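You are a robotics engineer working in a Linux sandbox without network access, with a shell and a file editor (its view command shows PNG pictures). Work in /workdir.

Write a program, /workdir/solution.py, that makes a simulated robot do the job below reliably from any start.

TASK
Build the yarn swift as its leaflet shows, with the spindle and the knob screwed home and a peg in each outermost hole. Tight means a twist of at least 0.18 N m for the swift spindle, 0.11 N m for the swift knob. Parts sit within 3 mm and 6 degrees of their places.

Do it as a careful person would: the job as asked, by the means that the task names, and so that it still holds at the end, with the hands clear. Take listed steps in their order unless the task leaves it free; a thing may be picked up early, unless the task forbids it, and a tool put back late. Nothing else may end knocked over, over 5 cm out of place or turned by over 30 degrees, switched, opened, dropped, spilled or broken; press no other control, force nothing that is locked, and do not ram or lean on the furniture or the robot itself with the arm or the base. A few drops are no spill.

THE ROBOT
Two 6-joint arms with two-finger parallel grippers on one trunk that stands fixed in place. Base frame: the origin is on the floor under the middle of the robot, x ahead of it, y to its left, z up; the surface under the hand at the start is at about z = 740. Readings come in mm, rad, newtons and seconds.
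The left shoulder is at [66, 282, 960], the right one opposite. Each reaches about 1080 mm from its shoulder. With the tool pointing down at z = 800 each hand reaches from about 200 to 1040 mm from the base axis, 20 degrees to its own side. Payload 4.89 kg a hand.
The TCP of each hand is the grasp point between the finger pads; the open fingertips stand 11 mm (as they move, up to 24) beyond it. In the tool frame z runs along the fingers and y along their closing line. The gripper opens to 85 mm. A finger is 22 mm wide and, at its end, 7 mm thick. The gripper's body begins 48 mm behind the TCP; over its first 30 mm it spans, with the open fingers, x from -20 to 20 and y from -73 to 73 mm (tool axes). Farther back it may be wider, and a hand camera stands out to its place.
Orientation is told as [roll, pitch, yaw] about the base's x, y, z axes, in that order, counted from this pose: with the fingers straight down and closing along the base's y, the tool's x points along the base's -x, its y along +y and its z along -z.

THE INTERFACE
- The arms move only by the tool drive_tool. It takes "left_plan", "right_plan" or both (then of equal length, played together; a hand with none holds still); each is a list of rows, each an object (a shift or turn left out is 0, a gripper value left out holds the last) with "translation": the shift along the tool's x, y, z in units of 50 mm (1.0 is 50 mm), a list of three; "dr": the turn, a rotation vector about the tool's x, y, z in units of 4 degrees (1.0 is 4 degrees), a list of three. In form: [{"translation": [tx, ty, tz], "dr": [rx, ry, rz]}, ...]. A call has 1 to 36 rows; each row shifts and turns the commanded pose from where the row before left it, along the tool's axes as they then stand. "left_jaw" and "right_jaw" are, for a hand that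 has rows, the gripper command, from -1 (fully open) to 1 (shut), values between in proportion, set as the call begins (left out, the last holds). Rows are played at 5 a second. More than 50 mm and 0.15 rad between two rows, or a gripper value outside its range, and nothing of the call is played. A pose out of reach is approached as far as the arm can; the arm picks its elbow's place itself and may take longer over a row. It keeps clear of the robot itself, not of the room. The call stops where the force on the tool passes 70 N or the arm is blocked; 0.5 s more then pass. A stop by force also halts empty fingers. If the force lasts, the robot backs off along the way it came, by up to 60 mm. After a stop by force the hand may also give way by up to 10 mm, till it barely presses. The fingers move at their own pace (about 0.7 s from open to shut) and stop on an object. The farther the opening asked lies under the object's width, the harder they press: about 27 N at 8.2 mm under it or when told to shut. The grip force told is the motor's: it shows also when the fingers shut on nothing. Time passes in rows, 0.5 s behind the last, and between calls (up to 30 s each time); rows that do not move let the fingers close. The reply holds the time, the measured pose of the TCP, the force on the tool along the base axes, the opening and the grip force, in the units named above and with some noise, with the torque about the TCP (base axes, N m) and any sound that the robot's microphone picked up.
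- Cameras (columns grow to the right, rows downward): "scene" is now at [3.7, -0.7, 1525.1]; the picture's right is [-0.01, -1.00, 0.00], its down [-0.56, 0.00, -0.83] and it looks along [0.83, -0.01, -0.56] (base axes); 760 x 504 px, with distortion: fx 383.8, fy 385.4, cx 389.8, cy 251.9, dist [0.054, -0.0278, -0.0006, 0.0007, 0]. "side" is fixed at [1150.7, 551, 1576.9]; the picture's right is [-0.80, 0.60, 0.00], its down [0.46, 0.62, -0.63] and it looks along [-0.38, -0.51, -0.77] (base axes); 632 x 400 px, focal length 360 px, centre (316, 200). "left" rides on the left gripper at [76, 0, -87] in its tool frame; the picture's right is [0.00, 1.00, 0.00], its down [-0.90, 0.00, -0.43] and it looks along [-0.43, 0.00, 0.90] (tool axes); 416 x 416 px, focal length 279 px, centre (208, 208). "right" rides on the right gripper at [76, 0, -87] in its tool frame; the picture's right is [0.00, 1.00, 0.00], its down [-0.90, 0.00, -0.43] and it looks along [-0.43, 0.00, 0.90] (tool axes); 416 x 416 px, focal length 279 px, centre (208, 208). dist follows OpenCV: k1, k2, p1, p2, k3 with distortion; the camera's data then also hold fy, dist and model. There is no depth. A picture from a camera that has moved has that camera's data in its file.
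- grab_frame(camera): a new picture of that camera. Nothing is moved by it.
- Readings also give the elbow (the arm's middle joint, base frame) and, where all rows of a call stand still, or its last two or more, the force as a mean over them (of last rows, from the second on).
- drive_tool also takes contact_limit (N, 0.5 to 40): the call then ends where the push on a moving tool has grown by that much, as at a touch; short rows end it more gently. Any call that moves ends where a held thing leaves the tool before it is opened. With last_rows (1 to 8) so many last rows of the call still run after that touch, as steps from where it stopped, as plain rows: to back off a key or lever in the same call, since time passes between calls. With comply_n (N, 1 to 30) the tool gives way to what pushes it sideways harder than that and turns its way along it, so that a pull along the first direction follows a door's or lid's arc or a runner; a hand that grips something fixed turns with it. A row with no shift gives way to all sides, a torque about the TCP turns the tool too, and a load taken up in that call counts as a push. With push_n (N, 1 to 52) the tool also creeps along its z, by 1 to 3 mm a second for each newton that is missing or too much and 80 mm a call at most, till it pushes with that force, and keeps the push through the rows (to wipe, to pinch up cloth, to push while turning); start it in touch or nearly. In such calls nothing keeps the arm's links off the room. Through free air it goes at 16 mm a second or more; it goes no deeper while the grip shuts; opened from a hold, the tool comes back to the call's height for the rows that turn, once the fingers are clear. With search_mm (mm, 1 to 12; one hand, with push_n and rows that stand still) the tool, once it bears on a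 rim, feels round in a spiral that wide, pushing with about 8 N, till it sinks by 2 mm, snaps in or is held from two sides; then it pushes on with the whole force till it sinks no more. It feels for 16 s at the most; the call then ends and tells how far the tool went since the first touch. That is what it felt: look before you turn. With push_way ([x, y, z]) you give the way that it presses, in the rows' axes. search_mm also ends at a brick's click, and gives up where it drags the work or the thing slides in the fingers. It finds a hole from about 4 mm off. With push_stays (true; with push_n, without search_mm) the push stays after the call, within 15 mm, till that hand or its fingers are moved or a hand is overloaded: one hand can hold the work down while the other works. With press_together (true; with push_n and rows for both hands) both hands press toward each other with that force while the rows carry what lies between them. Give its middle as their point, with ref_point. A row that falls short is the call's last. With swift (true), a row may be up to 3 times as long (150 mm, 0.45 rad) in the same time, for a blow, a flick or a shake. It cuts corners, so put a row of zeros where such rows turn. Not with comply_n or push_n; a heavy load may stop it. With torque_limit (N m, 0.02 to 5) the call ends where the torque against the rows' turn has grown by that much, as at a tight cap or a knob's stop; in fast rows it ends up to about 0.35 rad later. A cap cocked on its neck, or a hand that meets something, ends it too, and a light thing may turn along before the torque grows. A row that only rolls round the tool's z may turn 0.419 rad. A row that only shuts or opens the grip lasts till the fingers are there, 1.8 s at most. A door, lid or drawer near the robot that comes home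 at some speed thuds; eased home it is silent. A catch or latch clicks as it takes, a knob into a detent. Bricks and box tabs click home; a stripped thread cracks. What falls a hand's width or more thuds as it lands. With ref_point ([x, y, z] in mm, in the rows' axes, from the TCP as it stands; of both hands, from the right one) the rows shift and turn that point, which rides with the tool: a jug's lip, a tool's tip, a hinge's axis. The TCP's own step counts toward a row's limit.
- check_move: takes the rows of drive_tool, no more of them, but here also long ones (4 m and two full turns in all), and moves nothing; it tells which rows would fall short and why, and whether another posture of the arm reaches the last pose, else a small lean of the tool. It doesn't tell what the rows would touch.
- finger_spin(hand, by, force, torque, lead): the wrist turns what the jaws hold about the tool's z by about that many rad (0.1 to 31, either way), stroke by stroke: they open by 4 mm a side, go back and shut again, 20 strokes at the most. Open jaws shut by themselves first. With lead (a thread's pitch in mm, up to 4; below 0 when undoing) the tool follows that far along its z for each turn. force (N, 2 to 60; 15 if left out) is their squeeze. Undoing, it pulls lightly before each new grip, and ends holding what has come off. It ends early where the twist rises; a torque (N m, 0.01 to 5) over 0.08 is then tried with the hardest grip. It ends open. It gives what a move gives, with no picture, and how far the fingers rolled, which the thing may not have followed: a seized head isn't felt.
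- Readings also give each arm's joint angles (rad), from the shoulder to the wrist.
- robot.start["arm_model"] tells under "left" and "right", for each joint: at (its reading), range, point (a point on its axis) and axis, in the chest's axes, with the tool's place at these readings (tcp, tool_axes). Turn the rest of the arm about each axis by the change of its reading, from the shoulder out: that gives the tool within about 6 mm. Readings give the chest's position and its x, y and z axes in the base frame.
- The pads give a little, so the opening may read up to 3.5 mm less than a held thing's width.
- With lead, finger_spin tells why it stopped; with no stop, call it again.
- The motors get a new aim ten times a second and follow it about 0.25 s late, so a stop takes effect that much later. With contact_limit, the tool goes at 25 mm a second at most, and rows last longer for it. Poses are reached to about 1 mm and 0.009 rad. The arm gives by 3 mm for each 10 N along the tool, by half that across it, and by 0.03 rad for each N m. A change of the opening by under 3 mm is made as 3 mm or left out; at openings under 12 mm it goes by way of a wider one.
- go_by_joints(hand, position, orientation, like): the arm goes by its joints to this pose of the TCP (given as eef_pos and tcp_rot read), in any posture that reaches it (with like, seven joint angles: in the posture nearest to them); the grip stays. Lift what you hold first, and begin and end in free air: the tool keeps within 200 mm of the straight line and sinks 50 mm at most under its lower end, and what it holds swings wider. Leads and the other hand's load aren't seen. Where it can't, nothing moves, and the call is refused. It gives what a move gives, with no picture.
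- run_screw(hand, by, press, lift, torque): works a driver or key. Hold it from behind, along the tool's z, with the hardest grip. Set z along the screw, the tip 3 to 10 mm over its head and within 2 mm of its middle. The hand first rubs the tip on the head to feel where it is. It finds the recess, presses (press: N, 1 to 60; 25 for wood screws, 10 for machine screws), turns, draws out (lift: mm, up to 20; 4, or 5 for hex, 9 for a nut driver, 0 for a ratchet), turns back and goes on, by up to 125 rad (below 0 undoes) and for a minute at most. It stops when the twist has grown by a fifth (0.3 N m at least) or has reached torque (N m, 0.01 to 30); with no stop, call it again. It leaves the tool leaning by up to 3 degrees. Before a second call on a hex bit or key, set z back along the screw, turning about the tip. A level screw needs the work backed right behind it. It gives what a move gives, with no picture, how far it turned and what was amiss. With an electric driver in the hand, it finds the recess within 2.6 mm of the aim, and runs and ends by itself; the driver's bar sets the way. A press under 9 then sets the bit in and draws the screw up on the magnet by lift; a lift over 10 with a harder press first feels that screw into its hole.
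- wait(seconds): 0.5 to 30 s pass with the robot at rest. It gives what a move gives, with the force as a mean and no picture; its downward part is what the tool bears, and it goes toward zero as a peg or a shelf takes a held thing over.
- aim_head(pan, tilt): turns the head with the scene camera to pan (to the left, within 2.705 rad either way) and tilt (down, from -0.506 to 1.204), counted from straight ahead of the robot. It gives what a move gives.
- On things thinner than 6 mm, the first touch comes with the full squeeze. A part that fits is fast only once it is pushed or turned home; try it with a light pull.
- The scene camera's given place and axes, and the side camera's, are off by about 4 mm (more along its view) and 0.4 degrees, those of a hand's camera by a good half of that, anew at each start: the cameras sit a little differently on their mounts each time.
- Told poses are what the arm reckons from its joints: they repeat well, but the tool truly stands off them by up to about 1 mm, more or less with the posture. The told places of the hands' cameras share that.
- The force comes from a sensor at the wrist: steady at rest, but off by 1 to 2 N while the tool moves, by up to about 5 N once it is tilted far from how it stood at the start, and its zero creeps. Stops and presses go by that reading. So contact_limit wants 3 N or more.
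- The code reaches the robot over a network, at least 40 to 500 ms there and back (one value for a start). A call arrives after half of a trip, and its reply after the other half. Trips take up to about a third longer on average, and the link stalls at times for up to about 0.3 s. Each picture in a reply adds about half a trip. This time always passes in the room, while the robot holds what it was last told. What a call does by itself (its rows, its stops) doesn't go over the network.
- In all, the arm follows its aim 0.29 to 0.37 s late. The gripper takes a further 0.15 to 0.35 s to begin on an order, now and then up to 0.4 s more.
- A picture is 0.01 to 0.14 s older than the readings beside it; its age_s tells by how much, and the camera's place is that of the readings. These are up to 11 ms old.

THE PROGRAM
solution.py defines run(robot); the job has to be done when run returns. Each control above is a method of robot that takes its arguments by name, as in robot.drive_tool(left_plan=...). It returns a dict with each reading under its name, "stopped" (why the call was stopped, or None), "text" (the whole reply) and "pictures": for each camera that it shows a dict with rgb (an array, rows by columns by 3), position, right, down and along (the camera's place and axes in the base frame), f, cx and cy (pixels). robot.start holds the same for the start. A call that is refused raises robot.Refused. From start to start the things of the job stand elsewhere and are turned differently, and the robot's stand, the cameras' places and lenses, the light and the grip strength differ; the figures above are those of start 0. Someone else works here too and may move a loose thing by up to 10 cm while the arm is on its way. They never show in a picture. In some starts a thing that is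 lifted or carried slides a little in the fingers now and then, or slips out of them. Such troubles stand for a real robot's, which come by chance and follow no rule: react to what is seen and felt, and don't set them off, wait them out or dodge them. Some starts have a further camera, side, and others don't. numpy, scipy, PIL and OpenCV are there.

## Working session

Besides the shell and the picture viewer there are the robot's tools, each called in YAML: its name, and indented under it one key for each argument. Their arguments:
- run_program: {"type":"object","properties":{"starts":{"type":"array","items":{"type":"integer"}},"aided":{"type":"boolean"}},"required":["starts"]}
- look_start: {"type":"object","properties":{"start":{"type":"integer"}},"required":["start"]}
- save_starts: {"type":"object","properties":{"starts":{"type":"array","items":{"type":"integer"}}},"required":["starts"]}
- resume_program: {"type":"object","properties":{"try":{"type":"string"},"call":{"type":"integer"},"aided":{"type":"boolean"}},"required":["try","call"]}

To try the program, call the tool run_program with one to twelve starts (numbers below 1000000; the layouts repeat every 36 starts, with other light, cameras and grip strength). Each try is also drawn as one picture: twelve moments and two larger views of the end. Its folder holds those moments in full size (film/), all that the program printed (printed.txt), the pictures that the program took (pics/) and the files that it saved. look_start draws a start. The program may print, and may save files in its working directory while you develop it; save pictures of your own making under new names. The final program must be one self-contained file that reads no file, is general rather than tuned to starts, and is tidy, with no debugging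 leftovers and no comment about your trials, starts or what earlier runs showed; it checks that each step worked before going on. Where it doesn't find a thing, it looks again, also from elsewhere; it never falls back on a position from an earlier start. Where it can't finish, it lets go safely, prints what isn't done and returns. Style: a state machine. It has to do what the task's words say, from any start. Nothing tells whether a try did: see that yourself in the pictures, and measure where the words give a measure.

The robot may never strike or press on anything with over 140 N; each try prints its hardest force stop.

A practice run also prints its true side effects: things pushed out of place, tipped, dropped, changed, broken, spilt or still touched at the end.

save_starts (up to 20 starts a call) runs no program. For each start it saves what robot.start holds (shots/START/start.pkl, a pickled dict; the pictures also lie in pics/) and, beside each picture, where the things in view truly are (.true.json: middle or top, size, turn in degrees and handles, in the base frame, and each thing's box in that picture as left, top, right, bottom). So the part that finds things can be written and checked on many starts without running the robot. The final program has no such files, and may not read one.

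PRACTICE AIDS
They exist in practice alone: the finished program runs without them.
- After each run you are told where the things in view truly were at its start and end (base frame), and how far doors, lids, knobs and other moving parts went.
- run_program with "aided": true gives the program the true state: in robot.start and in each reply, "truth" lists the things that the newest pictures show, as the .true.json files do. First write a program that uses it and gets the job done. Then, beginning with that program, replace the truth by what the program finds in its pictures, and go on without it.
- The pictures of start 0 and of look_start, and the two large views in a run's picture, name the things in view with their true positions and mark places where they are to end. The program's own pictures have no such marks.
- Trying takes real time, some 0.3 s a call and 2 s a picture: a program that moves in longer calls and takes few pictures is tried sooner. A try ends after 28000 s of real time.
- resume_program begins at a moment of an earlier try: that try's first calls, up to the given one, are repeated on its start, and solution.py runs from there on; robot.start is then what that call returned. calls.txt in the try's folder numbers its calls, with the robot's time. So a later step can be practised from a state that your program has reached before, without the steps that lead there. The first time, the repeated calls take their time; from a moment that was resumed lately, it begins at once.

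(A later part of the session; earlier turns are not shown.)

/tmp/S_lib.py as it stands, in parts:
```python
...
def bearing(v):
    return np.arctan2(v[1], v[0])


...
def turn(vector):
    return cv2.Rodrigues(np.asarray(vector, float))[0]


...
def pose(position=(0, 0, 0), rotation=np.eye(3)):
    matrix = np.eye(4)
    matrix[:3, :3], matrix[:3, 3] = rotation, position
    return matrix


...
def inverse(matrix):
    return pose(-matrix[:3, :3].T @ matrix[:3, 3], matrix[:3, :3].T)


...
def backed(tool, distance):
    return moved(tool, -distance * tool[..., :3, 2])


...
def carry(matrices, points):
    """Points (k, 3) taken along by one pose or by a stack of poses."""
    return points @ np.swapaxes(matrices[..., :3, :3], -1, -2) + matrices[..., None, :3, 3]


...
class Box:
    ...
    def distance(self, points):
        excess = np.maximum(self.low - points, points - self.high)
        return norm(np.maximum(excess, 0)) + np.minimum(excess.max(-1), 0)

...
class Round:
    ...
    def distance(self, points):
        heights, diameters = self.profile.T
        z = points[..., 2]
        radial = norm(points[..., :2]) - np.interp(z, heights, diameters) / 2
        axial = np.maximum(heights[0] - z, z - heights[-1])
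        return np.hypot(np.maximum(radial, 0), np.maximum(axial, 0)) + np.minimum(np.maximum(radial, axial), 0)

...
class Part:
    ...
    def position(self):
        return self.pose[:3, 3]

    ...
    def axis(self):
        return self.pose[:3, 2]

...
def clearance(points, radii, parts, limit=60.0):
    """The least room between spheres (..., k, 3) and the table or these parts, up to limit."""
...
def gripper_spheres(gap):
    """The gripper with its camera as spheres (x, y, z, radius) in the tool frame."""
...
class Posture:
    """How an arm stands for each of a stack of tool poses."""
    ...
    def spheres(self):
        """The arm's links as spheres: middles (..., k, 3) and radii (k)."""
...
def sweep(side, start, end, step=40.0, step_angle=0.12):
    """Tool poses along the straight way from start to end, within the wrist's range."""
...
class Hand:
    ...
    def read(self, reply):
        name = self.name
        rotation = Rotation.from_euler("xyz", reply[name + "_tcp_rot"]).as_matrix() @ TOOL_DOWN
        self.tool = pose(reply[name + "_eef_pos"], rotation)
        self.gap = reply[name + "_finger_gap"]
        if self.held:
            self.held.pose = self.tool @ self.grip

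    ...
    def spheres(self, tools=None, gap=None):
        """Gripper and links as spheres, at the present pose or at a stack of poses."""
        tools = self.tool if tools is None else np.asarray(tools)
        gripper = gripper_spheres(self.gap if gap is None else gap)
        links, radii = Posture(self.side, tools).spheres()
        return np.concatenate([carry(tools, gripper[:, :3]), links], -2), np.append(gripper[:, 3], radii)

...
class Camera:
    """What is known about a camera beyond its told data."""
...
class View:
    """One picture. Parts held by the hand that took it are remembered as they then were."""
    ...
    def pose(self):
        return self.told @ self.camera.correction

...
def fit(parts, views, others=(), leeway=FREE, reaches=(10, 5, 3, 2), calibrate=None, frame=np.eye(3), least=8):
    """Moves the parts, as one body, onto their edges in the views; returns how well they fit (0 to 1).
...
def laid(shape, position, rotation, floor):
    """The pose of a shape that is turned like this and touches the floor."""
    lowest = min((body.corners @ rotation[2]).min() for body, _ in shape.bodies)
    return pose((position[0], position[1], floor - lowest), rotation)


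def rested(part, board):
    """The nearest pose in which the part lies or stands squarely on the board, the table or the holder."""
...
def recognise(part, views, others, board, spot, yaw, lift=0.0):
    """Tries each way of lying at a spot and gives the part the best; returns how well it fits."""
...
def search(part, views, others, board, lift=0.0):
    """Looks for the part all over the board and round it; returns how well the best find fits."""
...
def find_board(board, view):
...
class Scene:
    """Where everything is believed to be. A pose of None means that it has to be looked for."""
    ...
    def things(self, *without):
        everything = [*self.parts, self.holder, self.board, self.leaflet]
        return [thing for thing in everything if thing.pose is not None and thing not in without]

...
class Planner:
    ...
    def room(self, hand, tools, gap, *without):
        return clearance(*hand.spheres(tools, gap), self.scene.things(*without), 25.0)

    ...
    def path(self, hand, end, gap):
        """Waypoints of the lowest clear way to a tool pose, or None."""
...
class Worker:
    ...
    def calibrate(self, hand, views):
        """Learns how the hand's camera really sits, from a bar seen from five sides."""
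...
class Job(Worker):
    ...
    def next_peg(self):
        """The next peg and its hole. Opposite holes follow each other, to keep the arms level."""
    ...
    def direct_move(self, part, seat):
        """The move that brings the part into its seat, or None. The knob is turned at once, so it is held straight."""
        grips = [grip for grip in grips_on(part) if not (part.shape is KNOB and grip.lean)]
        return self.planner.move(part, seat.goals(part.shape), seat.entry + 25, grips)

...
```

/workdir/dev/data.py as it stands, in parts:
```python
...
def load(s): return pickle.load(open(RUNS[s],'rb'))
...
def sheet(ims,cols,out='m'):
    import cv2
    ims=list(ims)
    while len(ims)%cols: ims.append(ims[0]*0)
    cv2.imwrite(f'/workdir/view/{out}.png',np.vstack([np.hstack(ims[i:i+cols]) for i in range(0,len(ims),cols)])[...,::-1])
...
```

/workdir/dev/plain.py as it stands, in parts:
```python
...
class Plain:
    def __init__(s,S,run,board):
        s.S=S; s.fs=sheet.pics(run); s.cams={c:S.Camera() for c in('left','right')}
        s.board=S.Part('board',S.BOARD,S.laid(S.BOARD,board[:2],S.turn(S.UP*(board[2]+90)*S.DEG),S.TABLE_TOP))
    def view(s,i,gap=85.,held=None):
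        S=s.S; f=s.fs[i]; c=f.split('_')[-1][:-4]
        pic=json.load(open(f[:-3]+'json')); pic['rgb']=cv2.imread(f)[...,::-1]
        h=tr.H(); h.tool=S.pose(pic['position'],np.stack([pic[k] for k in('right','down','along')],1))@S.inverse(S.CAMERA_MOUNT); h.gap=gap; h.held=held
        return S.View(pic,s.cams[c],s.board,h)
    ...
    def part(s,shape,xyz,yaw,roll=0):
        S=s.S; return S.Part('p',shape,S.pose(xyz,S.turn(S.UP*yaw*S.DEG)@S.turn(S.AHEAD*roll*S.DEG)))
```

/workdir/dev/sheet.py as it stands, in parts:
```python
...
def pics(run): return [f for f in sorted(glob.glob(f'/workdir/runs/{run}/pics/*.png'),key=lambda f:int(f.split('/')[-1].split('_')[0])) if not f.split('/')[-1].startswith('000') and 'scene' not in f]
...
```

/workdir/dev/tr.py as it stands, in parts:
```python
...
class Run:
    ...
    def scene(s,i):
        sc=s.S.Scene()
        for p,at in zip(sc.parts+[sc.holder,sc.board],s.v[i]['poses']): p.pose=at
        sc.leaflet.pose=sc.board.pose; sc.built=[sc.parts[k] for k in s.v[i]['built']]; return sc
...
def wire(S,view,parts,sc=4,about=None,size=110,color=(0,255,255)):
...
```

View /workdir/view/m.png

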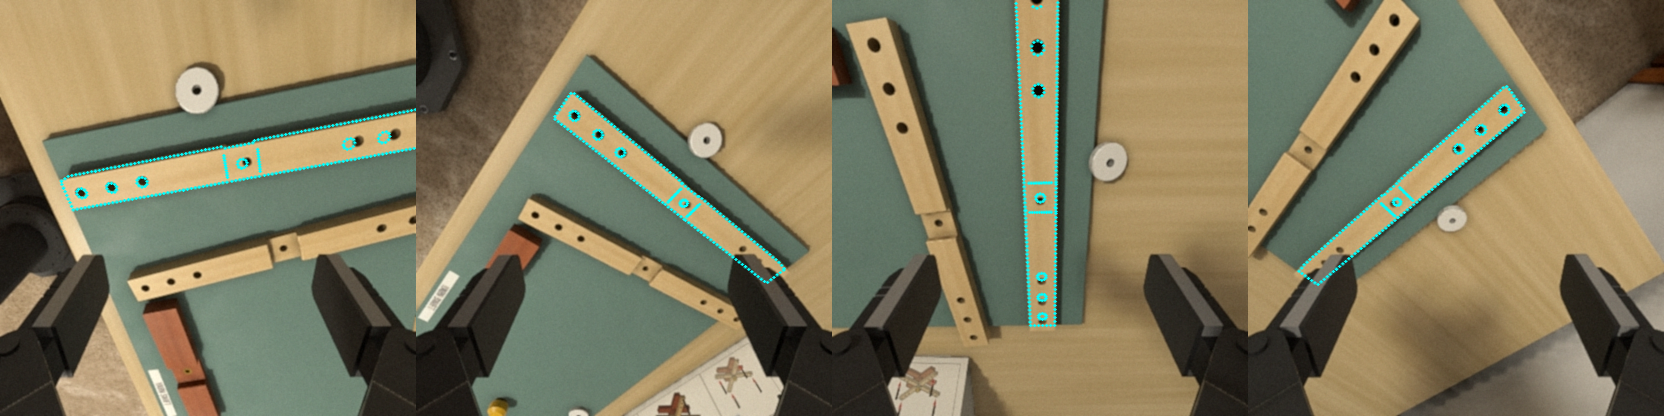

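```bash
cd /workdir; export OMP_NUM_THREADS=1 OPENBLAS_NUM_THREADS=1; python - <<'E'
s=open('dev/plain.py').read()
s=s.replace("def __init__(s,S,run,board):","def __init__(s,S,run,board=None):")
s=s.replace("""        s.board=S.Part('board',S.BOARD,S.laid(S.BOARD,board[:2],S.turn(S.UP*(board[2]+90)*S.DEG),S.TABLE_TOP))
""","""        if board: s.board=S.Part('board',S.BOARD,S.laid(S.BOARD,board[:2],S.turn(S.UP*(board[2]+90)*S.DEG),S.TABLE_TOP))
        else:
            f=[f for f in sorted(glob.glob(f'/workdir/runs/{run}/pics/*scene.png')) if '/000_' not in f][0]
            pic=json.load(open(f[:-3]+'json')); pic['rgb']=cv2.imread(f)[...,::-1]; s.board=S.Scene().board
            S.find_board(s.board,S.View(pic,S.Camera(),s.board))
""")
open('dev/plain.py','w').write(s)
E
cat > /tmp/tcal.py <<'E'
import sys,glob; sys.path.insert(0,'/workdir/dev'); import data,plain,tr,numpy as np,cv2
S=data.lib(); np.set_printoptions(precision=1,suppress=True,linewidth=170)
for run in sys.argv[1:]:
    run=run.split('/')[-1]
    if '455' in run: continue
    P=plain.Plain(S,run); out=run[-3:]
    sides=[f.split('_')[-1][0] for f in P.fs[:22]]; n=sides.index('r'); 
    for c,o,e,shapes in(('left',0,n,(S.ARM,S.CROSS_FOOT)),('right',n,n+9,(S.CROSS_FOOT,S.ARM))):
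        cam=P.cams[c]; V=[P.view(i) for i in range(o,o+4)]
        for sh in shapes:
            t=S.Part('bar',sh)
            if S.search(t,V,[],P.board)>0.7 and abs(t.axis[2])>0.99: break
        t0=S.rested(t,P.board); C=[P.view(i) for i in range(o+4,e)]; r=[]
        for dz in(0,-12,-8,-4,4,8,12):
            cam.correction=S.pose((0,0,dz)); t.pose=t0
            s=S.fit([t],C,(),S.RESTING,(10,8,5,3,2,2),cam); r.append((s,cam.correction[:3,3].copy()))
        b=max(r,key=lambda x:x[0]); bright=V[0].camera.brightness
        out+=f" | {c[0]} br{bright:.0f} used {r[0][0]:.2f} {r[0][1]} best {b[0]:.2f} {b[1]}"+(' <<<' if np.abs(b[1]-r[0][1]).max()>2 else '')
    print(out,flush=True)
E
(python /tmp/tcal.py runs/043_* > /tmp/c1.txt 2>&1 &  python /tmp/tcal.py runs/038_* > /tmp/c2.txt 2>&1; wait); cat /tmp/c1.txt /tmp/c2.txt
```

```text
389 | l br133 used 0.95 [-1.  -1.6 -0.9] best 0.96 [-1.  -1.6 -0.9] | r br140 used 0.90 [ 1.5 -0.7  2. ] best 0.90 [ 1.5 -0.8  2. ]
390 | l br105 used 0.92 [-0.9  0.1 -2.7] best 0.92 [-0.9  0.1 -2.6] | r br95 used 0.95 [ 0.8 -0.6 -0.1] best 0.95 [ 0.8 -0.6 -0.1]
391 | l br107 used 0.95 [-0.2  1.5  3. ] best 0.95 [-0.2  1.5  3.1] | r br123 used 0.94 [-1.2 -0.3  1.2] best 0.94 [-1.2 -0.3  1.2]
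393 | l br129 used 0.96 [ 0.1 -3.2  0.3] best 0.96 [ 0.1 -3.2  0.3] | r br134 used 0.94 [-0.3  1.3 -1.4] best 0.95 [-0.3  1.3 -1.3]
394 | l br121 used 0.96 [-0.6 -0.   1.7] best 0.96 [-0.6 -0.   1.6] | r br85 used 0.94 [ 1.1 -1.1 -0.2] best 0.94 [ 1.1 -1.  -0.1]
395 | l br106 used 0.95 [ 0.8 -1.4 -1.4] best 0.95 [ 0.8 -1.4 -1.4] | r br137 used 0.94 [-0.   2.8 -0.9] best 0.94 [-0.   2.8 -0.9]
410 | l br110 used 0.97 [ 0.4 -0.5 -6.3] best 0.97 [ 0.4 -0.5 -6.3] | r br140 used 0.91 [ 1.3 -0.3  0.5] best 0.92 [ 1.3 -0.4  0.4]
420 | l br100 used 0.95 [-0.9 -0.9  2.9] best 0.95 [-0.9 -0.8  3. ] | r br110 used 0.93 [-0.1 -0.7 -4.2] best 0.93 [-0.2 -0.7 -4.2]
432 | l br131 used 0.93 [-3.3  1.2  5. ] best 0.93 [-3.3  1.3  4.9] | r br147 used 0.90 [ 0.3  1.5 -2.8] best 0.91 [ 0.3  1.6 -2.9]
437 | l br115 used 0.91 [ 1.2 -0.2  0. ] best 0.91 [ 1.2 -0.1  0.1] | r br165 used 0.93 [ 2.6 -0.9  0. ] best 0.93 [ 2.6 -0.9  0.1]
442 | l br107 used 0.84 [-0.8 -0.1 -1.6] best 0.90 [-0.7 -2.   7.2] <<< | r br125 used 0.95 [-1.5  0.3 -0.6] best 0.95 [-1.5  0.3 -0.7]
372 | l br131 used 0.98 [-0.7 -0.9  0.3] best 0.98 [-0.7 -0.9  0.2] | r br126 used 0.88 [-1.1  1.5  0.4] best 0.88 [-1.1  1.5  0.3]
374 | l br113 used 0.95 [ 0.3 -0.5 -1. ] best 0.95 [ 0.3 -0.4 -1. ] | r br113 used 0.94 [-1.9 -1.8  1.4] best 0.94 [-1.9 -1.8  1.4]
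376 | l br94 used 0.89 [ 0.3 -1.5  0.8] best 0.89 [ 0.2 -1.5  0.9] | r br108 used 0.90 [ 0.2  2.2 -0.8] best 0.90 [ 0.2  2.2 -0.7]
377 | l br112 used 0.96 [2.9 0.6 0.1] best 0.96 [2.9 0.6 0.1] | r br125 used 0.95 [ 1.5  0.6 -0.5] best 0.95 [ 1.5  0.7 -0.6]
378 | l br103 used 0.95 [ 2.1 -0.5  0.7] best 0.95 [ 2.1 -0.5  0.8] | r br99 used 0.95 [-1.4  1.3 -3.9] best 0.95 [-1.4  1.3 -3.9]
379 | l br161 used 0.92 [ 1.8 -0.3 -3.8] best 0.92 [ 1.8 -0.3 -3.7] | r br137 used 0.92 [-0.6  2.9 -3.2] best 0.92 [-0.6  3.  -3.3]
380 | l br133 used 0.94 [ 2.9 -1.3  2.8] best 0.94 [ 2.9 -1.3  2.8] | r br140 used 0.93 [-0.2 -0.4 -1.1] best 0.93 [-0.2 -0.4 -1.1]
382 | l br112 used 0.96 [ 0.1 -1.7  1. ] best 0.96 [ 0.1 -1.7  1.1] | r br116 used 0.93 [-0.1  0.8 -0.2] best 0.93 [-0.1  0.8 -0.1]
383 | l br98 used 0.94 [ 0.9  1.4 -5.6] best 0.95 [ 0.9  1.4 -5.5] | r br118 used 0.91 [-0.  -1.7 -5.3] best 0.92 [ 0.  -1.6 -5.3]
385 | l br118 used 0.95 [ 0.8 -0.6  2.8] best 0.95 [ 0.8 -0.6  2.7] | r br118 used 0.95 [-0.1 -1.5 -0. ] best 0.95 [-0.1 -1.5 -0.1]
386 | l br143 used 0.94 [ 0.3 -0.4 -3.3] best 0.94 [ 0.3 -0.4 -3.4] | r br143 used 0.96 [1.3 1.3 2.1] best 0.96 [1.3 1.3 2. ]
388 | l br97 used 0.96 [-1.   0.6  2.8] best 0.96 [-1.   0.6  2.7] | r br129 used 0.97 [ 0.4  0.5 -5. ] best 0.97 [ 0.4  0.5 -5. ]
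```

```bash
cd /workdir; export OMP_NUM_THREADS=1 OPENBLAS_NUM_THREADS=1; python - <<'E'
import sys; sys.path.insert(0,'dev'); import sheet,cv2,numpy as np
fs=sheet.pics('043_start455')
im=cv2.imread(fs[0])[...,::-1]
for n,(x,y) in dict(arm=(206,185),arm2=(172,215),armfar=(205,285),board=(100,200),board2=(100,110),washer=(38,165),table=(280,200),table2=(120,315)).items(): print(n,im[y-1:y+2,x-1:x+2].reshape(-1,3).mean(0).round())
im=cv2.imread(fs[3])[...,::-1]
for n,(x,y) in dict(foot=(80,130),foot2=(130,220),knob=(24,198),arm=(375,190),arm2=(325,210),board=(200,250),board2=(200,110)).items(): print(n,im[y-1:y+2,x-1:x+2].reshape(-1,3).mean(0).round())
calls=[l.split() for l in open('runs/043_start390/calls.txt') if 'grab_frame' in l][1:]; f3=sheet.pics('043_start390')
print(' '.join(f"{i}:{c[1]}{f.split('_')[-1][0]}" for i,(c,f) in enumerate(zip(calls,f3)) if 17<i<45))
R=lambda f:cv2.resize(cv2.imread(f),(416,416))
top=[cv2.imread('runs/043_start455/pics/000_right.png'),cv2.imread('runs/043_start455/pics/000_left.png'),cv2.resize(cv2.imread('runs/043_start455/pics/000_scene.png'),(627,416))]
top=np.hstack(top); top=np.pad(top,((0,0),(0,1664-top.shape[1]),(0,0)))
cv2.imwrite('view/m.png',np.vstack([top,np.hstack([cv2.imread(f) for f in f3[-4:]])]))
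E
```

```text
arm [255. 255. 254.]
arm2 [255. 255. 253.]
armfar [222. 209. 186.]
board [236. 254. 254.]
board2 [255. 255. 255.]
washer [255. 255. 255.]
table [254. 254. 225.]
table2 [254. 254. 228.]
foot [253. 213. 145.]
foot2 [254. 196. 129.]
knob [255. 255.  98.]
arm [197. 230. 213.]
arm2 [255. 255. 252.]
board [234. 254. 253.]
board2 [255. 255. 255.]
18:104.0l 19:109.2l 20:114.6l 21:126.4l 22:136.9l 23:141.1l 24:149.5r 25:155.1r 26:160.9r 27:180.8l 28:183.2l 29:188.3l 30:191.6l 31:199.0r 32:201.3r 33:204.0r 34:206.3r 35:217.9l 36:220.3l 37:223.0l 38:225.4l 39:233.3r 40:235.7r 41:238.5r 42:240.8r 43:248.8l 44:251.1l
```

View /workdir/view/m.png

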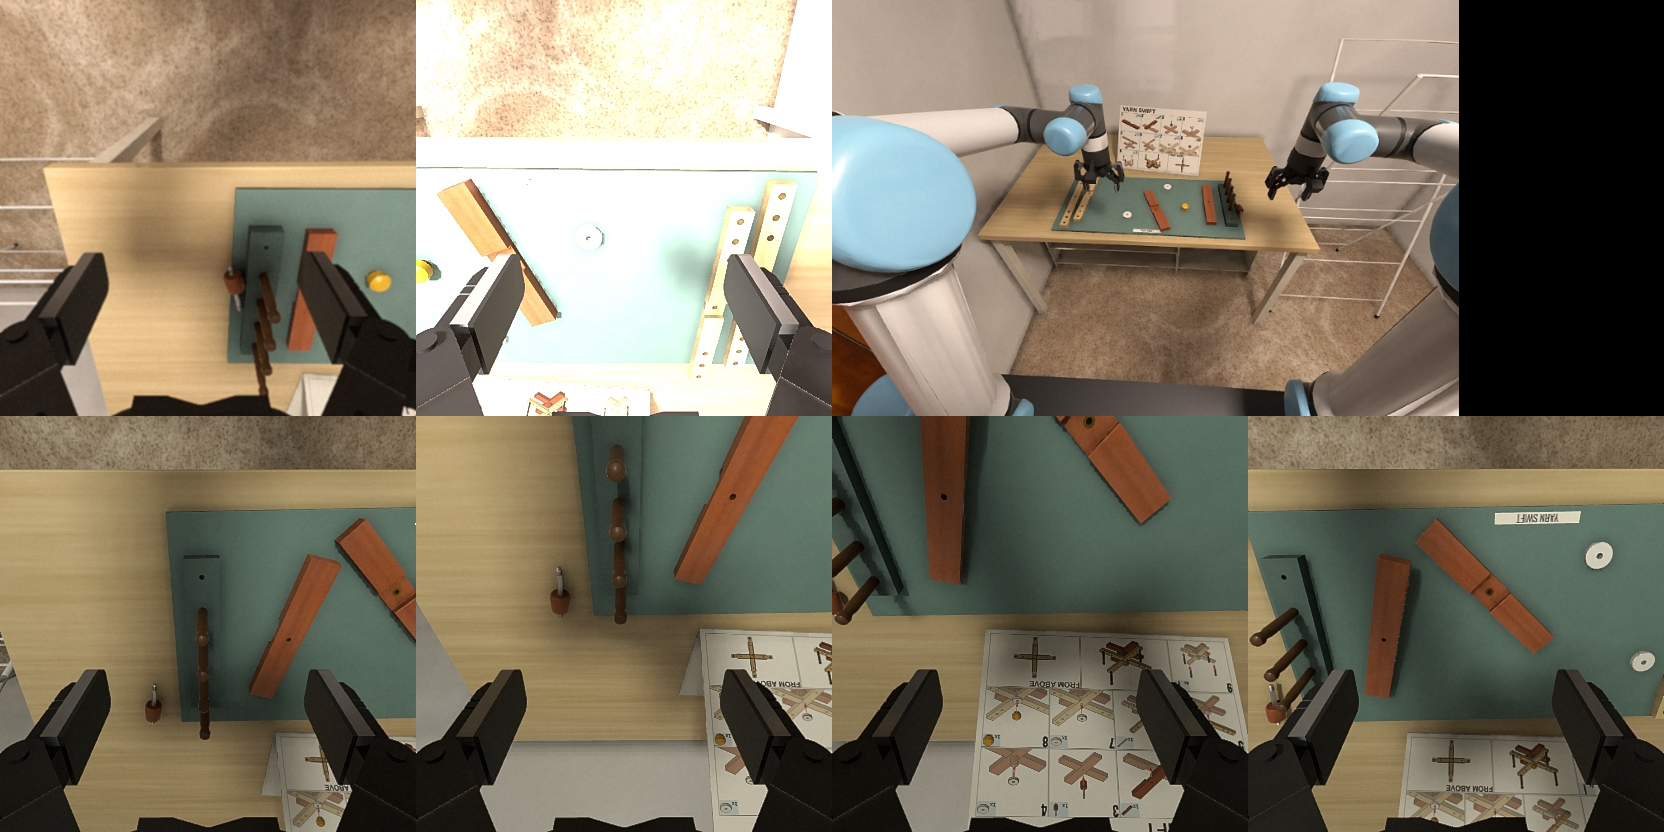

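```bash
cd /workdir; python - <<'E'
import glob,re,cv2,numpy as np
seen={}
for f in glob.glob('runs/*/pics/000_left.png')+glob.glob('runs/*/pics/000_right.png')+glob.glob('shots/*/pics/*left.png')+glob.glob('shots/*/pics/*right.png'):
    if re.search('runs/0(39|40|41|42)',f): continue
    s=int(re.search(r'(?:start|shots/)(\d+)',f).group(1)); c=f.split('_')[-1][0]
    if (s,c) in seen: continue
    im=cv2.imread(f)[:250]; seen[s,c]=((im[...,1]>=252).mean(),im.mean(),f)
print(len(seen)); 
for k,v in sorted(seen.items(),key=lambda kv:-kv[1][0])[:12]: print(k,'%.2f %.0f'%v[:2],v[2])
print('dark'); 
for k,v in sorted(seen.items(),key=lambda kv:kv[1][1])[:4]: print(k,'%.2f %.0f'%v[:2],v[2])
print(np.percentile([v[1] for v in seen.values()],[1,5,25,50,75,95,99]))
E
cat dev/t_light.py | head -50; ls dev; ls -d runs/*/trace.pkl | awk -F/ '{print substr($2,1,3)}' | uniq -c
```

```text
376
(455, 'l') 0.77 242 runs/043_start455/pics/000_left.png
(147, 'l') 0.28 197 runs/033_start147/pics/000_left.png
(66, 'l') 0.18 191 runs/026_start66/pics/000_left.png
(236, 'r') 0.14 200 shots/236/pics/000_right.png
(215, 'r') 0.09 175 shots/215/pics/000_right.png
(66, 'r') 0.08 171 runs/026_start66/pics/000_right.png
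(222, 'l') 0.06 178 shots/222/pics/000_left.png
(259, 'l') 0.06 175 shots/259/pics/000_left.png
(312, 'r') 0.05 179 runs/036_start312/pics/000_right.png
(238, 'r') 0.04 169 shots/238/pics/000_right.png
(6, 'r') 0.03 156 runs/024_start6/pics/000_right.png
(122, 'r') 0.03 169 runs/032_start122/pics/000_right.png
dark
(394, 'r') 0.00 92 runs/043_start394/pics/000_right.png
(228, 'l') 0.00 96 shots/228/pics/000_left.png
(29, 'l') 0.00 97 runs/022_start29/pics/000_left.png
(28, 'r') 0.00 101 shots/28/pics/000_right.png
[101.72643189 106.90395913 121.45714103 132.05771314 144.31683574
 164.55139022 181.79267067]
# colour balance, board finding and part fits in the start pictures of many starts
import sys,glob,json,pickle,collections; sys.path.insert(0,'/workdir/dev')
import data,numpy as np,cv2
S=data.lib(); np.set_printoptions(precision=2,suppress=True,linewidth=170)
G=[]; B=[]; F=collections.defaultdict(list)
for d in sorted(glob.glob('/workdir/shots/*'),key=lambda d:int(d.split('/')[-1])):
    n=int(d.split('/')[-1]); st=pickle.load(open(d+'/start.pkl','rb'))
    T=json.load(open(d+'/pics/000_scene.true.json')); T=T['things'] if isinstance(T,dict) else T
    P=data.true_parts(S,T); sc=S.Scene(); cam=S.Camera()
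    s=S.find_board(sc.board,S.View(st['pictures']['scene'],cam,sc.board))
    tb=[p for p in P if p.shape is S.BOARD]
    B.append((round(s,2),round(float(S.norm((tb[0].position-sc.board.position)[:2])),1) if tb else -1,n,cam.green.round(2).tolist(),round(float(cam.brightness))))
    class R: start=st
    for name,side in (('left',1),('right',-1)):
        h=S.Hand(R,name,side); v=S.View(st['pictures'][name],h.camera,sc.board,h)
        if not np.isfinite(h.camera.reddest): continue
        G.append((*h.camera.green,h.camera.brightness,n))
        for p in P:
            if p.shape in (S.BOARD,S.HOLDER) or p.tilt not in (0,180) or p.shape is S.SPINDLE: continue
            if v.shows(S.carry(p.pose,p.shape.surface)).mean()<(.5 if p.shape.is_bar else .95): continue
            t=S.Part('',p.shape,p.pose); F[p.name.split()[-1]].append((round(S.fit([t],[v],[q for q in P if q is not p and q.shape is not S.BOARD],S.RESTING),2),n,name[0]))
G=np.array(G); print(len(G),'R',np.percentile(G[:,0],[0,5,50,95,100]),'B',np.percentile(G[:,1],[0,5,50,95,100]),'L',np.percentile(G[:,2],[0,5,50,95,100]))
print('board low',sorted(B)[:4],'far',sorted(B,key=lambda b:-b[1])[:3])
for k,v in F.items(): print(k,len(v),sorted(v)[len(v)//2][0],sorted(v)[:7])
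base.py
build.py
collect.py
cover.py
data.py
e1.py
e10.py
e2.py
e3.py
e4.py
e5.py
e6.py
e7.py
e8.py
e9.py
ed.py
f.sh
meas.py
meas2.py
mont.py
plain.py
resume.py
s.sh
sheet.py
show.py
stat.py
t.sh
t_along.py
t_cal.py
t_cal2.py
t_cal3.py
t_find.py
t_grip.py
t_hand.py
t_hold.py
t_knob.py
t_light.py
t_peg.py
t_peg2.py
t_peggrip.py
t_peggrip2.py
t_plan.py
t_plan2.py
t_plan3.py
t_s2.py
t_s29.py
t_s2b.py
t_sat.py
t_seat.py
t_slides.py
t_stress.py
t_surv.py
t_way.py
tab.py
tr.py
trace.py
x_lap.py
x_shove.py
      1 019
     10 020
     12 021
     12 022
      1 023
     12 024
      1 025
     12 026
     12 027
     12 028
     12 032
      1 040
      1 041
      1 042
```

```bash
cd /workdir; python - <<'E'
import sys; sys.path.insert(0,'dev'); import sheet,json
for run,lo,hi in(('043_start395',95,200),('043_start391',34,112)):
    L=[l.split() for l in open(f'runs/{run}/calls.txt')]; calls=[l for l in L if 'grab_frame' in l][1:]; fs=sheet.pics(run)
    print(run,' '.join(f"{i}:c{c[0]}{f.split('_')[-1][0]}{round(json.load(open(f[:-3]+'json'))['position'][2])}" for i,(c,f) in enumerate(zip(calls,fs)) if lo<i<hi))
E
```

```text
043_start395 96:c317l1016 97:c319l996 98:c321l1032 99:c329l1107 100:c331l1052 101:c334r1002 102:c336r1002 103:c340l905 104:c346l964 105:c348l953 106:c357l1054 107:c359l1054 108:c364r1002 109:c366r1002 110:c368r952 111:c374r1004 112:c376r994 113:c384r1053 114:c386r1053 115:c388r993 116:c390r978 117:c395l1155 118:c397l1129 119:c399l1129 120:c401l1155 121:c404r1154 122:c406r1130 123:c408r1129 124:c410r1154 125:c412r1003 126:c414r1002 127:c416r869 128:c422r935 129:c424r925 130:c432r985 131:c434r1029 132:c436r1004 133:c438r972 134:c440r949 135:c446r1002 136:c448r992 137:c455r1052 138:c457r1052 139:c459r1045 140:c461r1078 141:c463r1064 142:c466l1136 143:c468l1099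 144:c470l1098 145:c472l1135 146:c475r1134 147:c477r1098 148:c479r1098 149:c481r1134
043_start391 35:c109r1002 36:c111r928 37:c113r928 38:c115r928 39:c117r916 40:c124l1116 41:c126l1093 42:c128l1093 43:c130l1116 44:c133r1114 45:c135r1092 46:c137r1092 47:c139r1115 48:c141r929 49:c143r928 50:c145r928 51:c147r810 52:c154l1154 53:c156l1129 54:c158l1130 55:c160l1154 56:c163r1153 57:c165r1128 58:c167r1128 59:c169r1153 60:c171r927 61:c173r928 62:c175r927 63:c178l917 64:c186l1134 65:c188l1098 66:c190l1099 67:c192l1135 68:c195r1133 69:c197r1097 70:c199r1098 71:c201r1135 72:c203r929 73:c205r930 74:c207r929 75:c210l812 76:c218l1115 77:c220l1093 78:c222l1094 79:c224l1116 80:c227r1115 81:c229r1092 82:c231r1094 83:c233r1116 84:c235r929 85:c237r929 86:c239r929 87:c241r918 88:c247r859 89:c249r849 90:c258r953 91:c260r967 92:c267l953 93:c278l973 94:c280l972 95:c282l973 96:c284l928 97:c286l900 98:c288l895 99:c294l975 100:c296l965 101:c304l975 102:c306l975 103:c308l1062 104:c310l1003 105:c312l908 106:c318l987 107:c320l977 108:c329l1118 109:c331l1048 110:c333l1062 111:c335l1007
```

```bash
cd /workdir; sed -n 388,396p runs/043_start395/calls.txt | tr '\n' ';'; echo; sed -n 117,124p runs/043_start391/calls.txt | tr '\n' ';'; echo; sed -n 147,154p runs/043_start391/calls.txt | tr '\n' ';'; python - <<'E'
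import sys; sys.path.insert(0,'dev'); import sheet,json,cv2,numpy as np
a=sheet.pics('043_start395'); b=sheet.pics('043_start391')
for i in(115,116): print(json.load(open(a[i][:-3]+'json')))
for i in(39,51,63,75,87): print(json.load(open(b[i][:-3]+'json')))
cv2.imwrite('view/m.png',np.vstack([np.hstack([cv2.imread(a[i]) for i in(115,116,122,121)]),np.hstack([cv2.imread(b[i]) for i in(37,39,51,63)]),np.hstack([cv2.imread(b[i]) for i in(75,85,87,88)])]))
E
```

```text
388 1141.3 s grab_frame;389 1145.5 s drive_tool;390 1145.7 s grab_frame;391 1153.5 s drive_tool;392 1155.0 s drive_tool;393 1159.6 s drive_tool;394 1162.2 s drive_tool;395 1162.3 s grab_frame;396 1164.0 s drive_tool;
117 272.5 s grab_frame;118 274.1 s drive_tool;119 277.1 s drive_tool;120 279.0 s drive_tool;121 280.6 s drive_tool;122 284.7 s drive_tool;123 287.5 s drive_tool;124 287.9 s grab_frame;
147 331.2 s grab_frame;148 332.9 s drive_tool;149 335.6 s drive_tool;150 337.5 s drive_tool;151 339.4 s drive_tool;152 346.1 s drive_tool;153 349.1 s drive_tool;154 349.5 s grab_frame;{'position': [882.4, -381.0, 993.2], 'right': [-0.9677, 0.0002, -0.2524], 'down': [-0.1171, 0.8855, 0.4497], 'along': [0.2236, 0.4647, -0.8567], 'f': 279.2, 'cx': 208.0, 'cy': 208.0, 'age_s': 0.029}
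{'position': [804.5, -242.7, 978.0], 'right': [0.4788, 0.8634, 0.1587], 'down': [0.6509, -0.4705, 0.5957], 'along': [0.5891, -0.182, -0.7874], 'f': 279.2, 'cx': 208.0, 'cy': 208.0, 'age_s': 0.022}
{'position': [631.8, -38.9, 916.5], 'right': [0.7646, 0.6445, -0.0032], 'down': [0.6061, -0.7208, -0.3364], 'along': [-0.2192, 0.2552, -0.9417], 'f': 279.2, 'cx': 208.0, 'cy': 208.0, 'age_s': 0.039}
{'position': [701.5, -120.5, 809.8], 'right': [-0.7619, -0.6477, -0.0023], 'down': [-0.2153, 0.25, 0.944], 'along': [-0.6108, 0.7198, -0.33], 'f': 279.2, 'cx': 208.0, 'cy': 208.0, 'age_s': 0.019}
{'position': [629.4, -32.9, 916.7], 'right': [0.7595, 0.6506, 0.0011], 'down': [0.6133, -0.7153, -0.3351], 'along': [-0.2173, 0.2551, -0.9422], 'f': 279.2, 'cx': 208.0, 'cy': 208.0, 'age_s': 0.036}
{'position': [696.6, -114.5, 811.8], 'right': [-0.7654, -0.6435, -0.0041], 'down': [-0.2209, 0.2568, 0.9409], 'along': [-0.6045, 0.721, -0.3388], 'f': 279.2, 'cx': 208.0, 'cy': 208.0, 'age_s': 0.047}
{'position': [632.0, -39.6, 917.5], 'right': [0.7587, 0.6514, 0.0001], 'down': [0.6118, -0.7125, -0.3435], 'along': [-0.2237, 0.2607, -0.9391], 'f': 279.2, 'cx': 208.0, 'cy': 208.0, 'age_s': 0.041}
```

View /workdir/view/m.png

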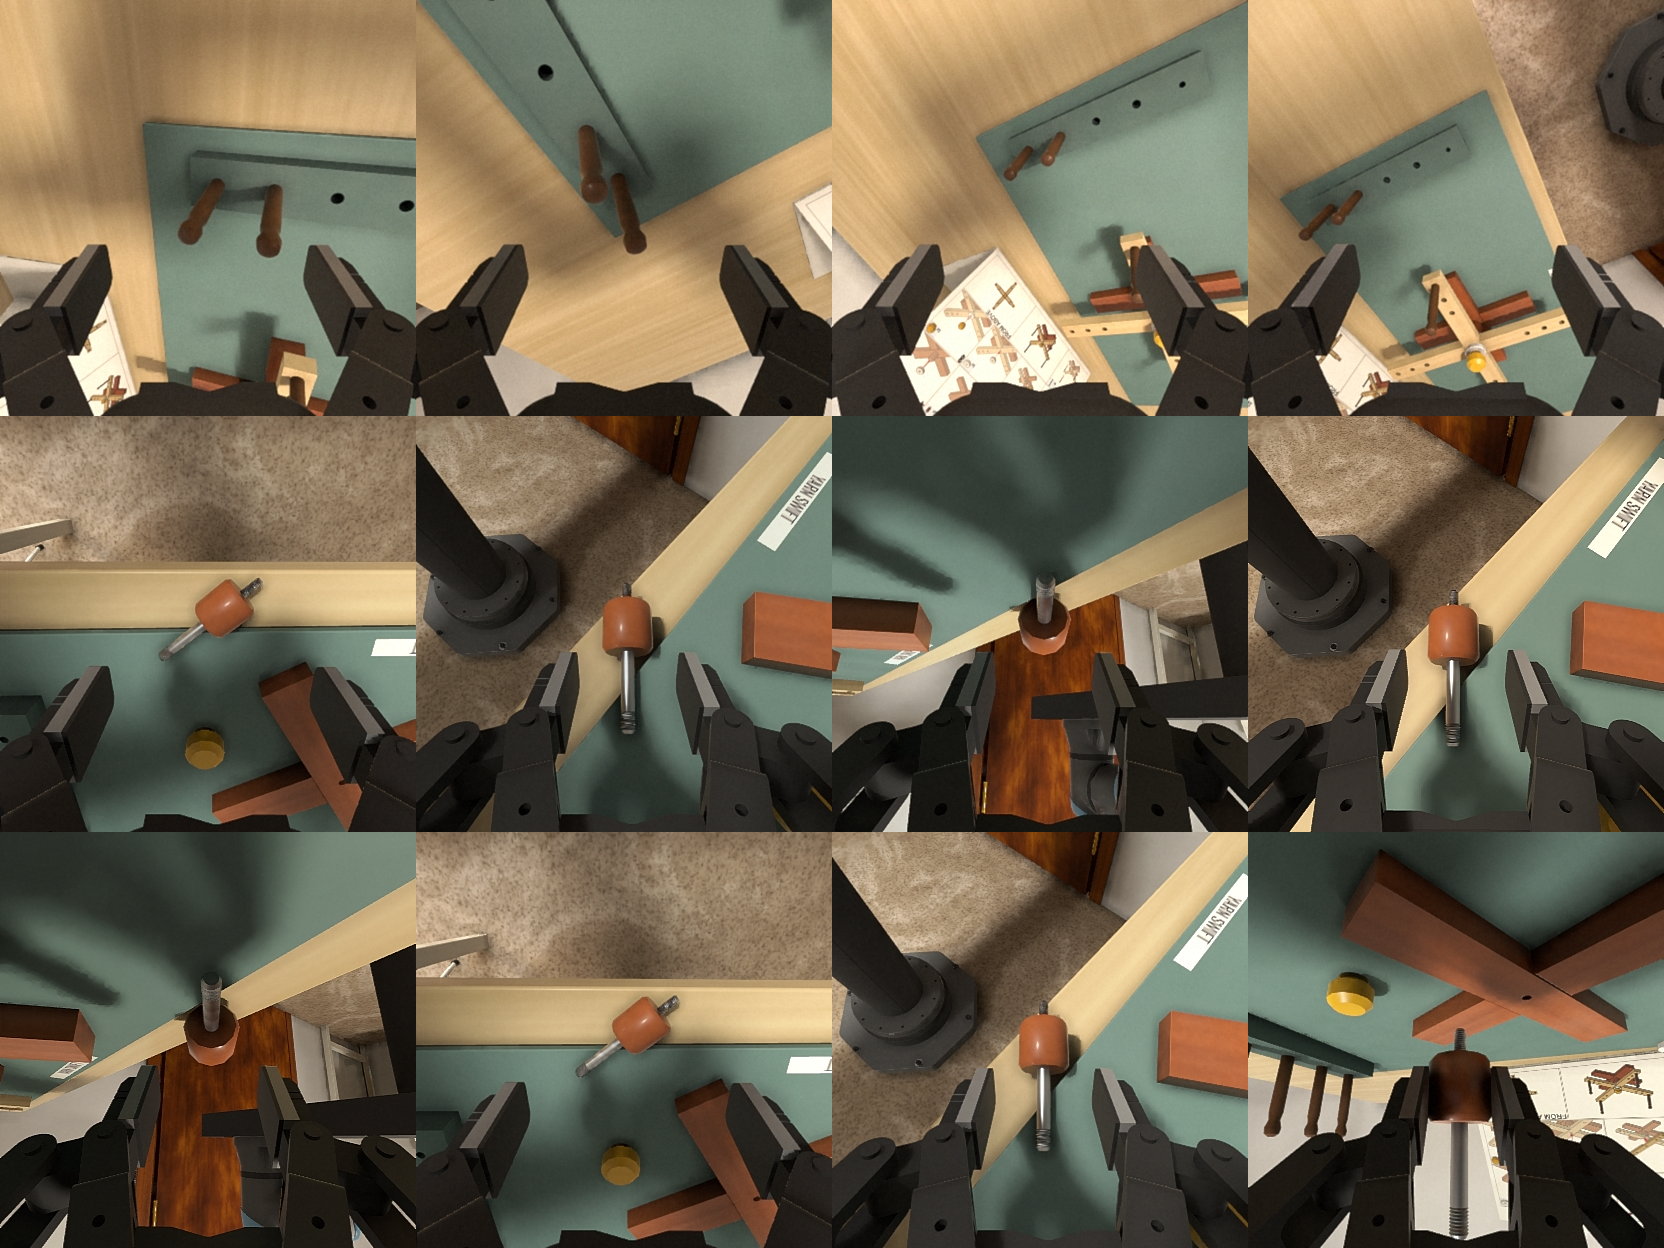

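```bash
cd /workdir; export OMP_NUM_THREADS=1 OPENBLAS_NUM_THREADS=1; sed -n 250,270p src/f_planning.py; cat > /tmp/t391.py <<'E'
import sys; sys.path.insert(0,'/workdir/dev'); import data,plain,tr,numpy as np,cv2
S=data.lib(); np.set_printoptions(precision=1,suppress=True,linewidth=170)
for run,true in(('043_start391',(796,170)),('043_start395',(832,54)),('043_start389',(791,181)),('043_start420',(785,168)),('043_start437',(797,31))):
    P=plain.Plain(S,run); P.calibrate(); b0=P.board.position.copy()
    V=[P.view(i) for i in(0,1,2,3,9,10,11,12)]; s=S.fit([P.board],V,(),S.RESTING)
    print(run,'scene',b0[:2]-true,'hands %.2f'%s,P.board.position[:2]-true,S.bearing(P.board.pose[:3,0])/S.DEG)
    if '391' in run:
        sp=S.Part('s',S.SPINDLE); print(S.recognise(sp,[P.view(i) for i in(36,37,38)],[],P.board,(598,0),-0.85),sp.position,sp.axis)
        v=P.view(39,46); t=S.backed(v.hand.tool,-45); print(t[:3,3],'room to board',S.clearance(S.carry(t,S.gripper_spheres(46)[:,:3]),S.gripper_spheres(46)[:,3],[P.board]))
        v=P.view(37); im=tr.wire(S,v,[P.board,sp],3)[300:800]; im2=tr.wire(S,P.view(39,46),[P.board,sp],3)[400:900]
        cv2.imwrite('view/m.png',np.vstack([im,im2])[...,::-1])
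E
python /tmp/t391.py
```

```text
                if np.isfinite(cramp.min()):
                    yield least[i], costs[i] + cramp.min(), grips[i], width + (16, 8)[cramp.argmin()]

    @staticmethod
    def goal_costs(hand, part, grip, goals, rise):
        """The tool poses for a part that is held by this grip at the goals, and what each costs the arm."""
        tools = np.array([goal for goal, _ in goals]) @ inverse(grip.at)
        costs = Posture(hand.side, tools).strain() + [cost for _, cost in goals]
        costs += 3 * np.abs(tools[:, 2, 1]) * (not part.shape.is_bar)
        costs[~Posture(hand.side, moved(tools, UP * rise)).reachable | (tools[:, 2, 2] > -0.66)] = np.inf
        return tools, costs

    def delivery(self, hand, part, grip, goals, rise, roll):
        """The cheapest of the goals (pose, cost) for a part that is held by this grip: (cost, pose)."""
        tools, costs = self.goal_costs(hand, part, grip, goals, rise)
        costs += 0.15 * np.abs(Posture(hand.side, tools).roll - roll)
        order = [i for i in np.argsort(costs)[:24] if np.isfinite(costs[i])]
        if not order:
            return np.inf, None
        above = np.stack([moved(tools[order], UP * height) for height in np.arange(10, rise + 10, 12)], 1)
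        costs = costs[order] + self.cramp(hand, tools[order], grip.width + 10, grip.width, part)
043_start391 scene [13.5  2.2] hands 0.86 [-0.1 -0.5] 0.6157648337513854
0.8753803306247678 [605.3  -8.3 754.7] [ 0.6 -0.8 -0. ]
[605.7  -8.7 769.5] room to board -3.0412831809076417
043_start395 scene [-8.5  9.1] hands 0.90 [ 0.8 -0.2] -0.3485174110582326
043_start389 scene [-8.9  6.6] hands 0.88 [ 0.  -1.2] -0.04352303981361985
043_start420 scene [ 1.1 -4.3] hands 0.93 [-0.4 -0.2] -0.6615722059100324
043_start437 scene [3.5 2.9] hands 0.84 [-0.5 -2.2] 0.5792036413125755
```

View /workdir/view/m.png

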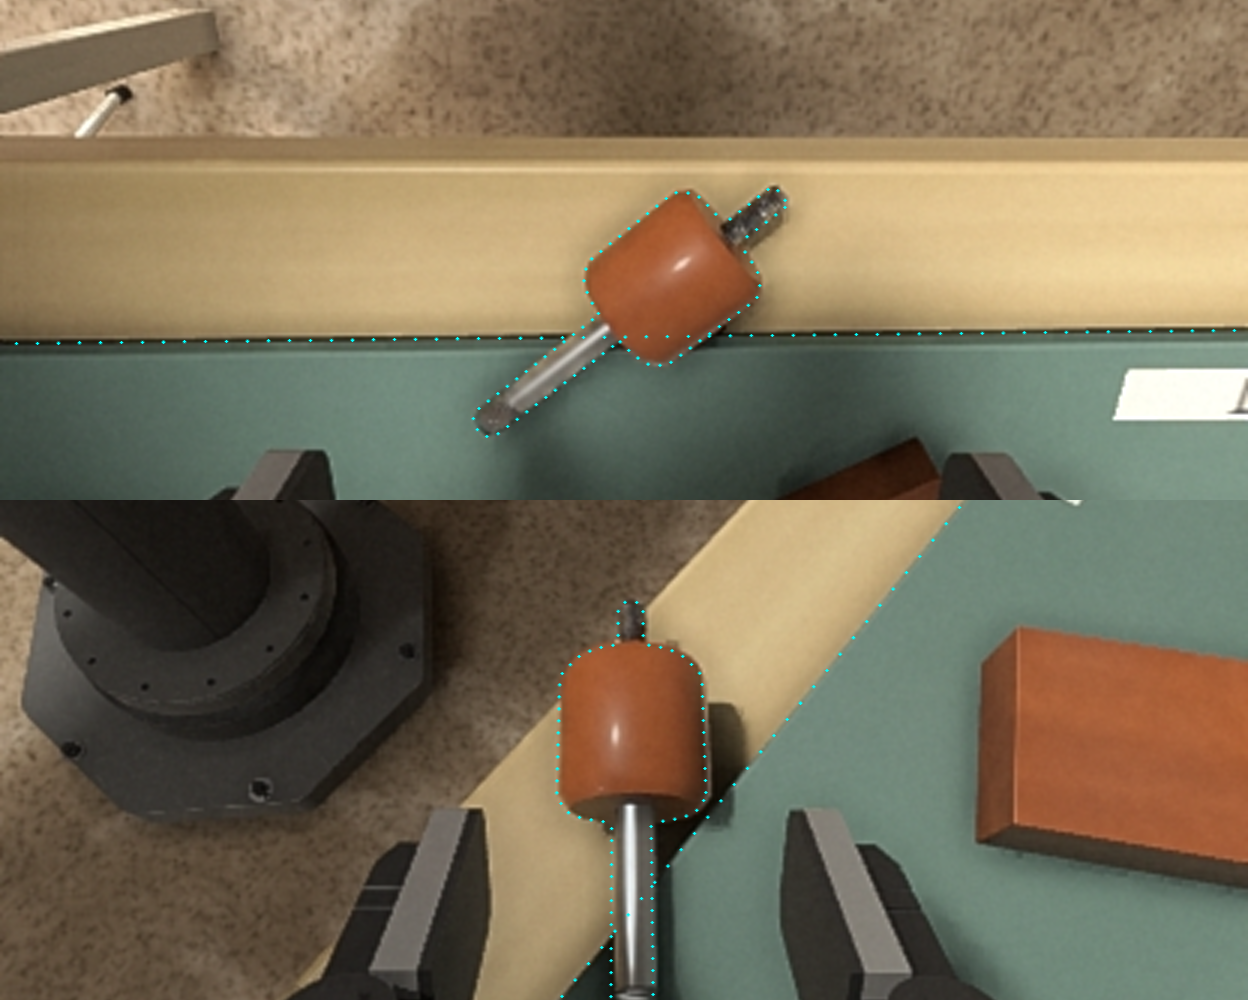

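```bash
cd /workdir; export OMP_NUM_THREADS=1 OPENBLAS_NUM_THREADS=1; cat > /tmp/t395.py <<'E'
import sys; sys.path.insert(0,'/workdir/dev'); import data,plain,tr,numpy as np,cv2
S=data.lib(); np.set_printoptions(precision=1,suppress=True,linewidth=170)
P=plain.Plain(S,'043_start395',(832,54,-90))
def mk(P,i):
    class R: pass
    r=R(); r.start={}
    for h,t in(('left',S.pose((480,400,1020),S.TOOL_DOWN)),('right',P.view(i).hand.tool)):
        r.start[h+'_eef_pos']=t[:3,3]; r.start[h+'_finger_gap']=85.; r.start[h+'_tcp_rot']=S.Rotation.from_matrix(t[:3,:3]@S.TOOL_DOWN).as_euler('xyz')
    return S.Job(r)
j=mk(P,116); sc=j.scene; sc.board.pose=sc.leaflet.pose=P.board.pose
at=lambda xyz,yaw,roll=0:P.part(None,xyz,yaw,roll).pose
sc.foot.pose=at([844,44,758],180); sc.cross_foot.pose=at([844,44,758],90,180); sc.spindle.pose=at([844,44,796.5],0); sc.knob.pose=at([844,44,841],0)
sc.washers[0].pose=at([844,44,801],0); sc.washers[1].pose=at([844,44,825],0); sc.arms[0].pose=at([844,44,813],-92); sc.arms[1].pose=at([844,44,813],178,180)
for p,x in zip(sc.pegs,([849,198,856],[839,-111,856],[881,-281,806.5],[931,-282,806.5])): p.pose=at(x,0)
sc.holder.pose=at([831,-281,760],0); sc.built=[p for p in sc.parts if p not in sc.pegs[2:]]
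peg,hole=j.next_peg(); print(peg.position,hole.pose[:3,3]); m=j.direct_move(peg,hole); h=m.hand
end=S.backed(peg.pose@S.inverse(m.grip.at),S.APPROACH); print(h.name,m.cost,m.grip.lean/S.DEG,m.opening,'end',end[:3,3],end[:3,2].round(2),'cam',(end@S.CAMERA_MOUNT)[:3,3])
route=j.planner.path(h,end,m.opening); print([w[:3,3] for w in route])
tools=[];last=h.aim
for w in route: tools+=S.sweep(h.side,last,w,45,0.14)+[w]; last=w
po=S.Posture(h.side,np.array(tools)); pts,rad=po.spheres()
for i,t in enumerate(tools):
    rooms={p.name+str(k):(p.distance(pts[i])-rad) for k,p in enumerate(sc.things())}; n=min(rooms,key=lambda n:rooms[n].min())
    print(i+1,t[:3,3],t[:3,2].round(2),'roll %.0f stretch %.0f side %.2f'%(po.roll[i]/S.DEG,po.stretch[i],t[:3,2]@po.across[i]),'links',n,rooms[n].argmin(),'%.0f'%rooms[n].min(),'all %.0f'%j.planner.room(h,t,m.opening))
print('actual later pre-grasp',P.view(127).hand.tool[:3,3],P.view(127).hand.tool[:3,2].round(2))
E
python /tmp/t395.py
```

```text
[ 881.  -281.   806.5] [689.1  49.4 856.5]
right 0.07845009487102439 0.0 29.7 end [ 881.  -281.   864.3] [ 0.  0. -1.] cam [ 805.  -281.   951.3]
[array([ 881., -281.,  909.]), array([ 881. , -281. ,  864.3])]
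1 [ 888.8 -278.2  909. ] [ 0.2  0.  -1. ] roll -25 stretch 700 side 0.03 links peg5 17 235 all 25
2 [ 887.2 -278.8  909. ] [ 0.2  0.  -1. ] roll -20 stretch 709 side 0.03 links peg5 17 237 all 25
3 [ 885.7 -279.3  909. ] [ 0.1  0.  -1. ] roll -15 stretch 718 side 0.02 links peg5 17 239 all 25
4 [ 884.1 -279.9  909. ] [ 0.1  0.  -1. ] roll -10 stretch 727 side 0.01 links peg5 17 241 all 25
5 [ 882.6 -280.4  909. ] [ 0.  0. -1.] roll -5 stretch 737 side 0.01 links peg5 17 242 all 25
6 [ 881. -281.  909.] [-0.  0. -1.] roll -0 stretch 747 side 0.00 links peg5 17 244 all 25
7 [ 881. -281.  909.] [ 0.  0. -1.] roll -0 stretch 747 side 0.00 links peg5 17 244 all 25
8 [ 881.  -281.   864.3] [ 0.  0. -1.] roll -0 stretch 737 side 0.00 links peg6 21 202 all 7
9 [ 881.  -281.   864.3] [ 0.  0. -1.] roll -0 stretch 737 side 0.00 links peg6 21 202 all 7
actual later pre-grasp [ 838.9 -280.5  861.8] [ 0.7 -0.  -0.7]
```

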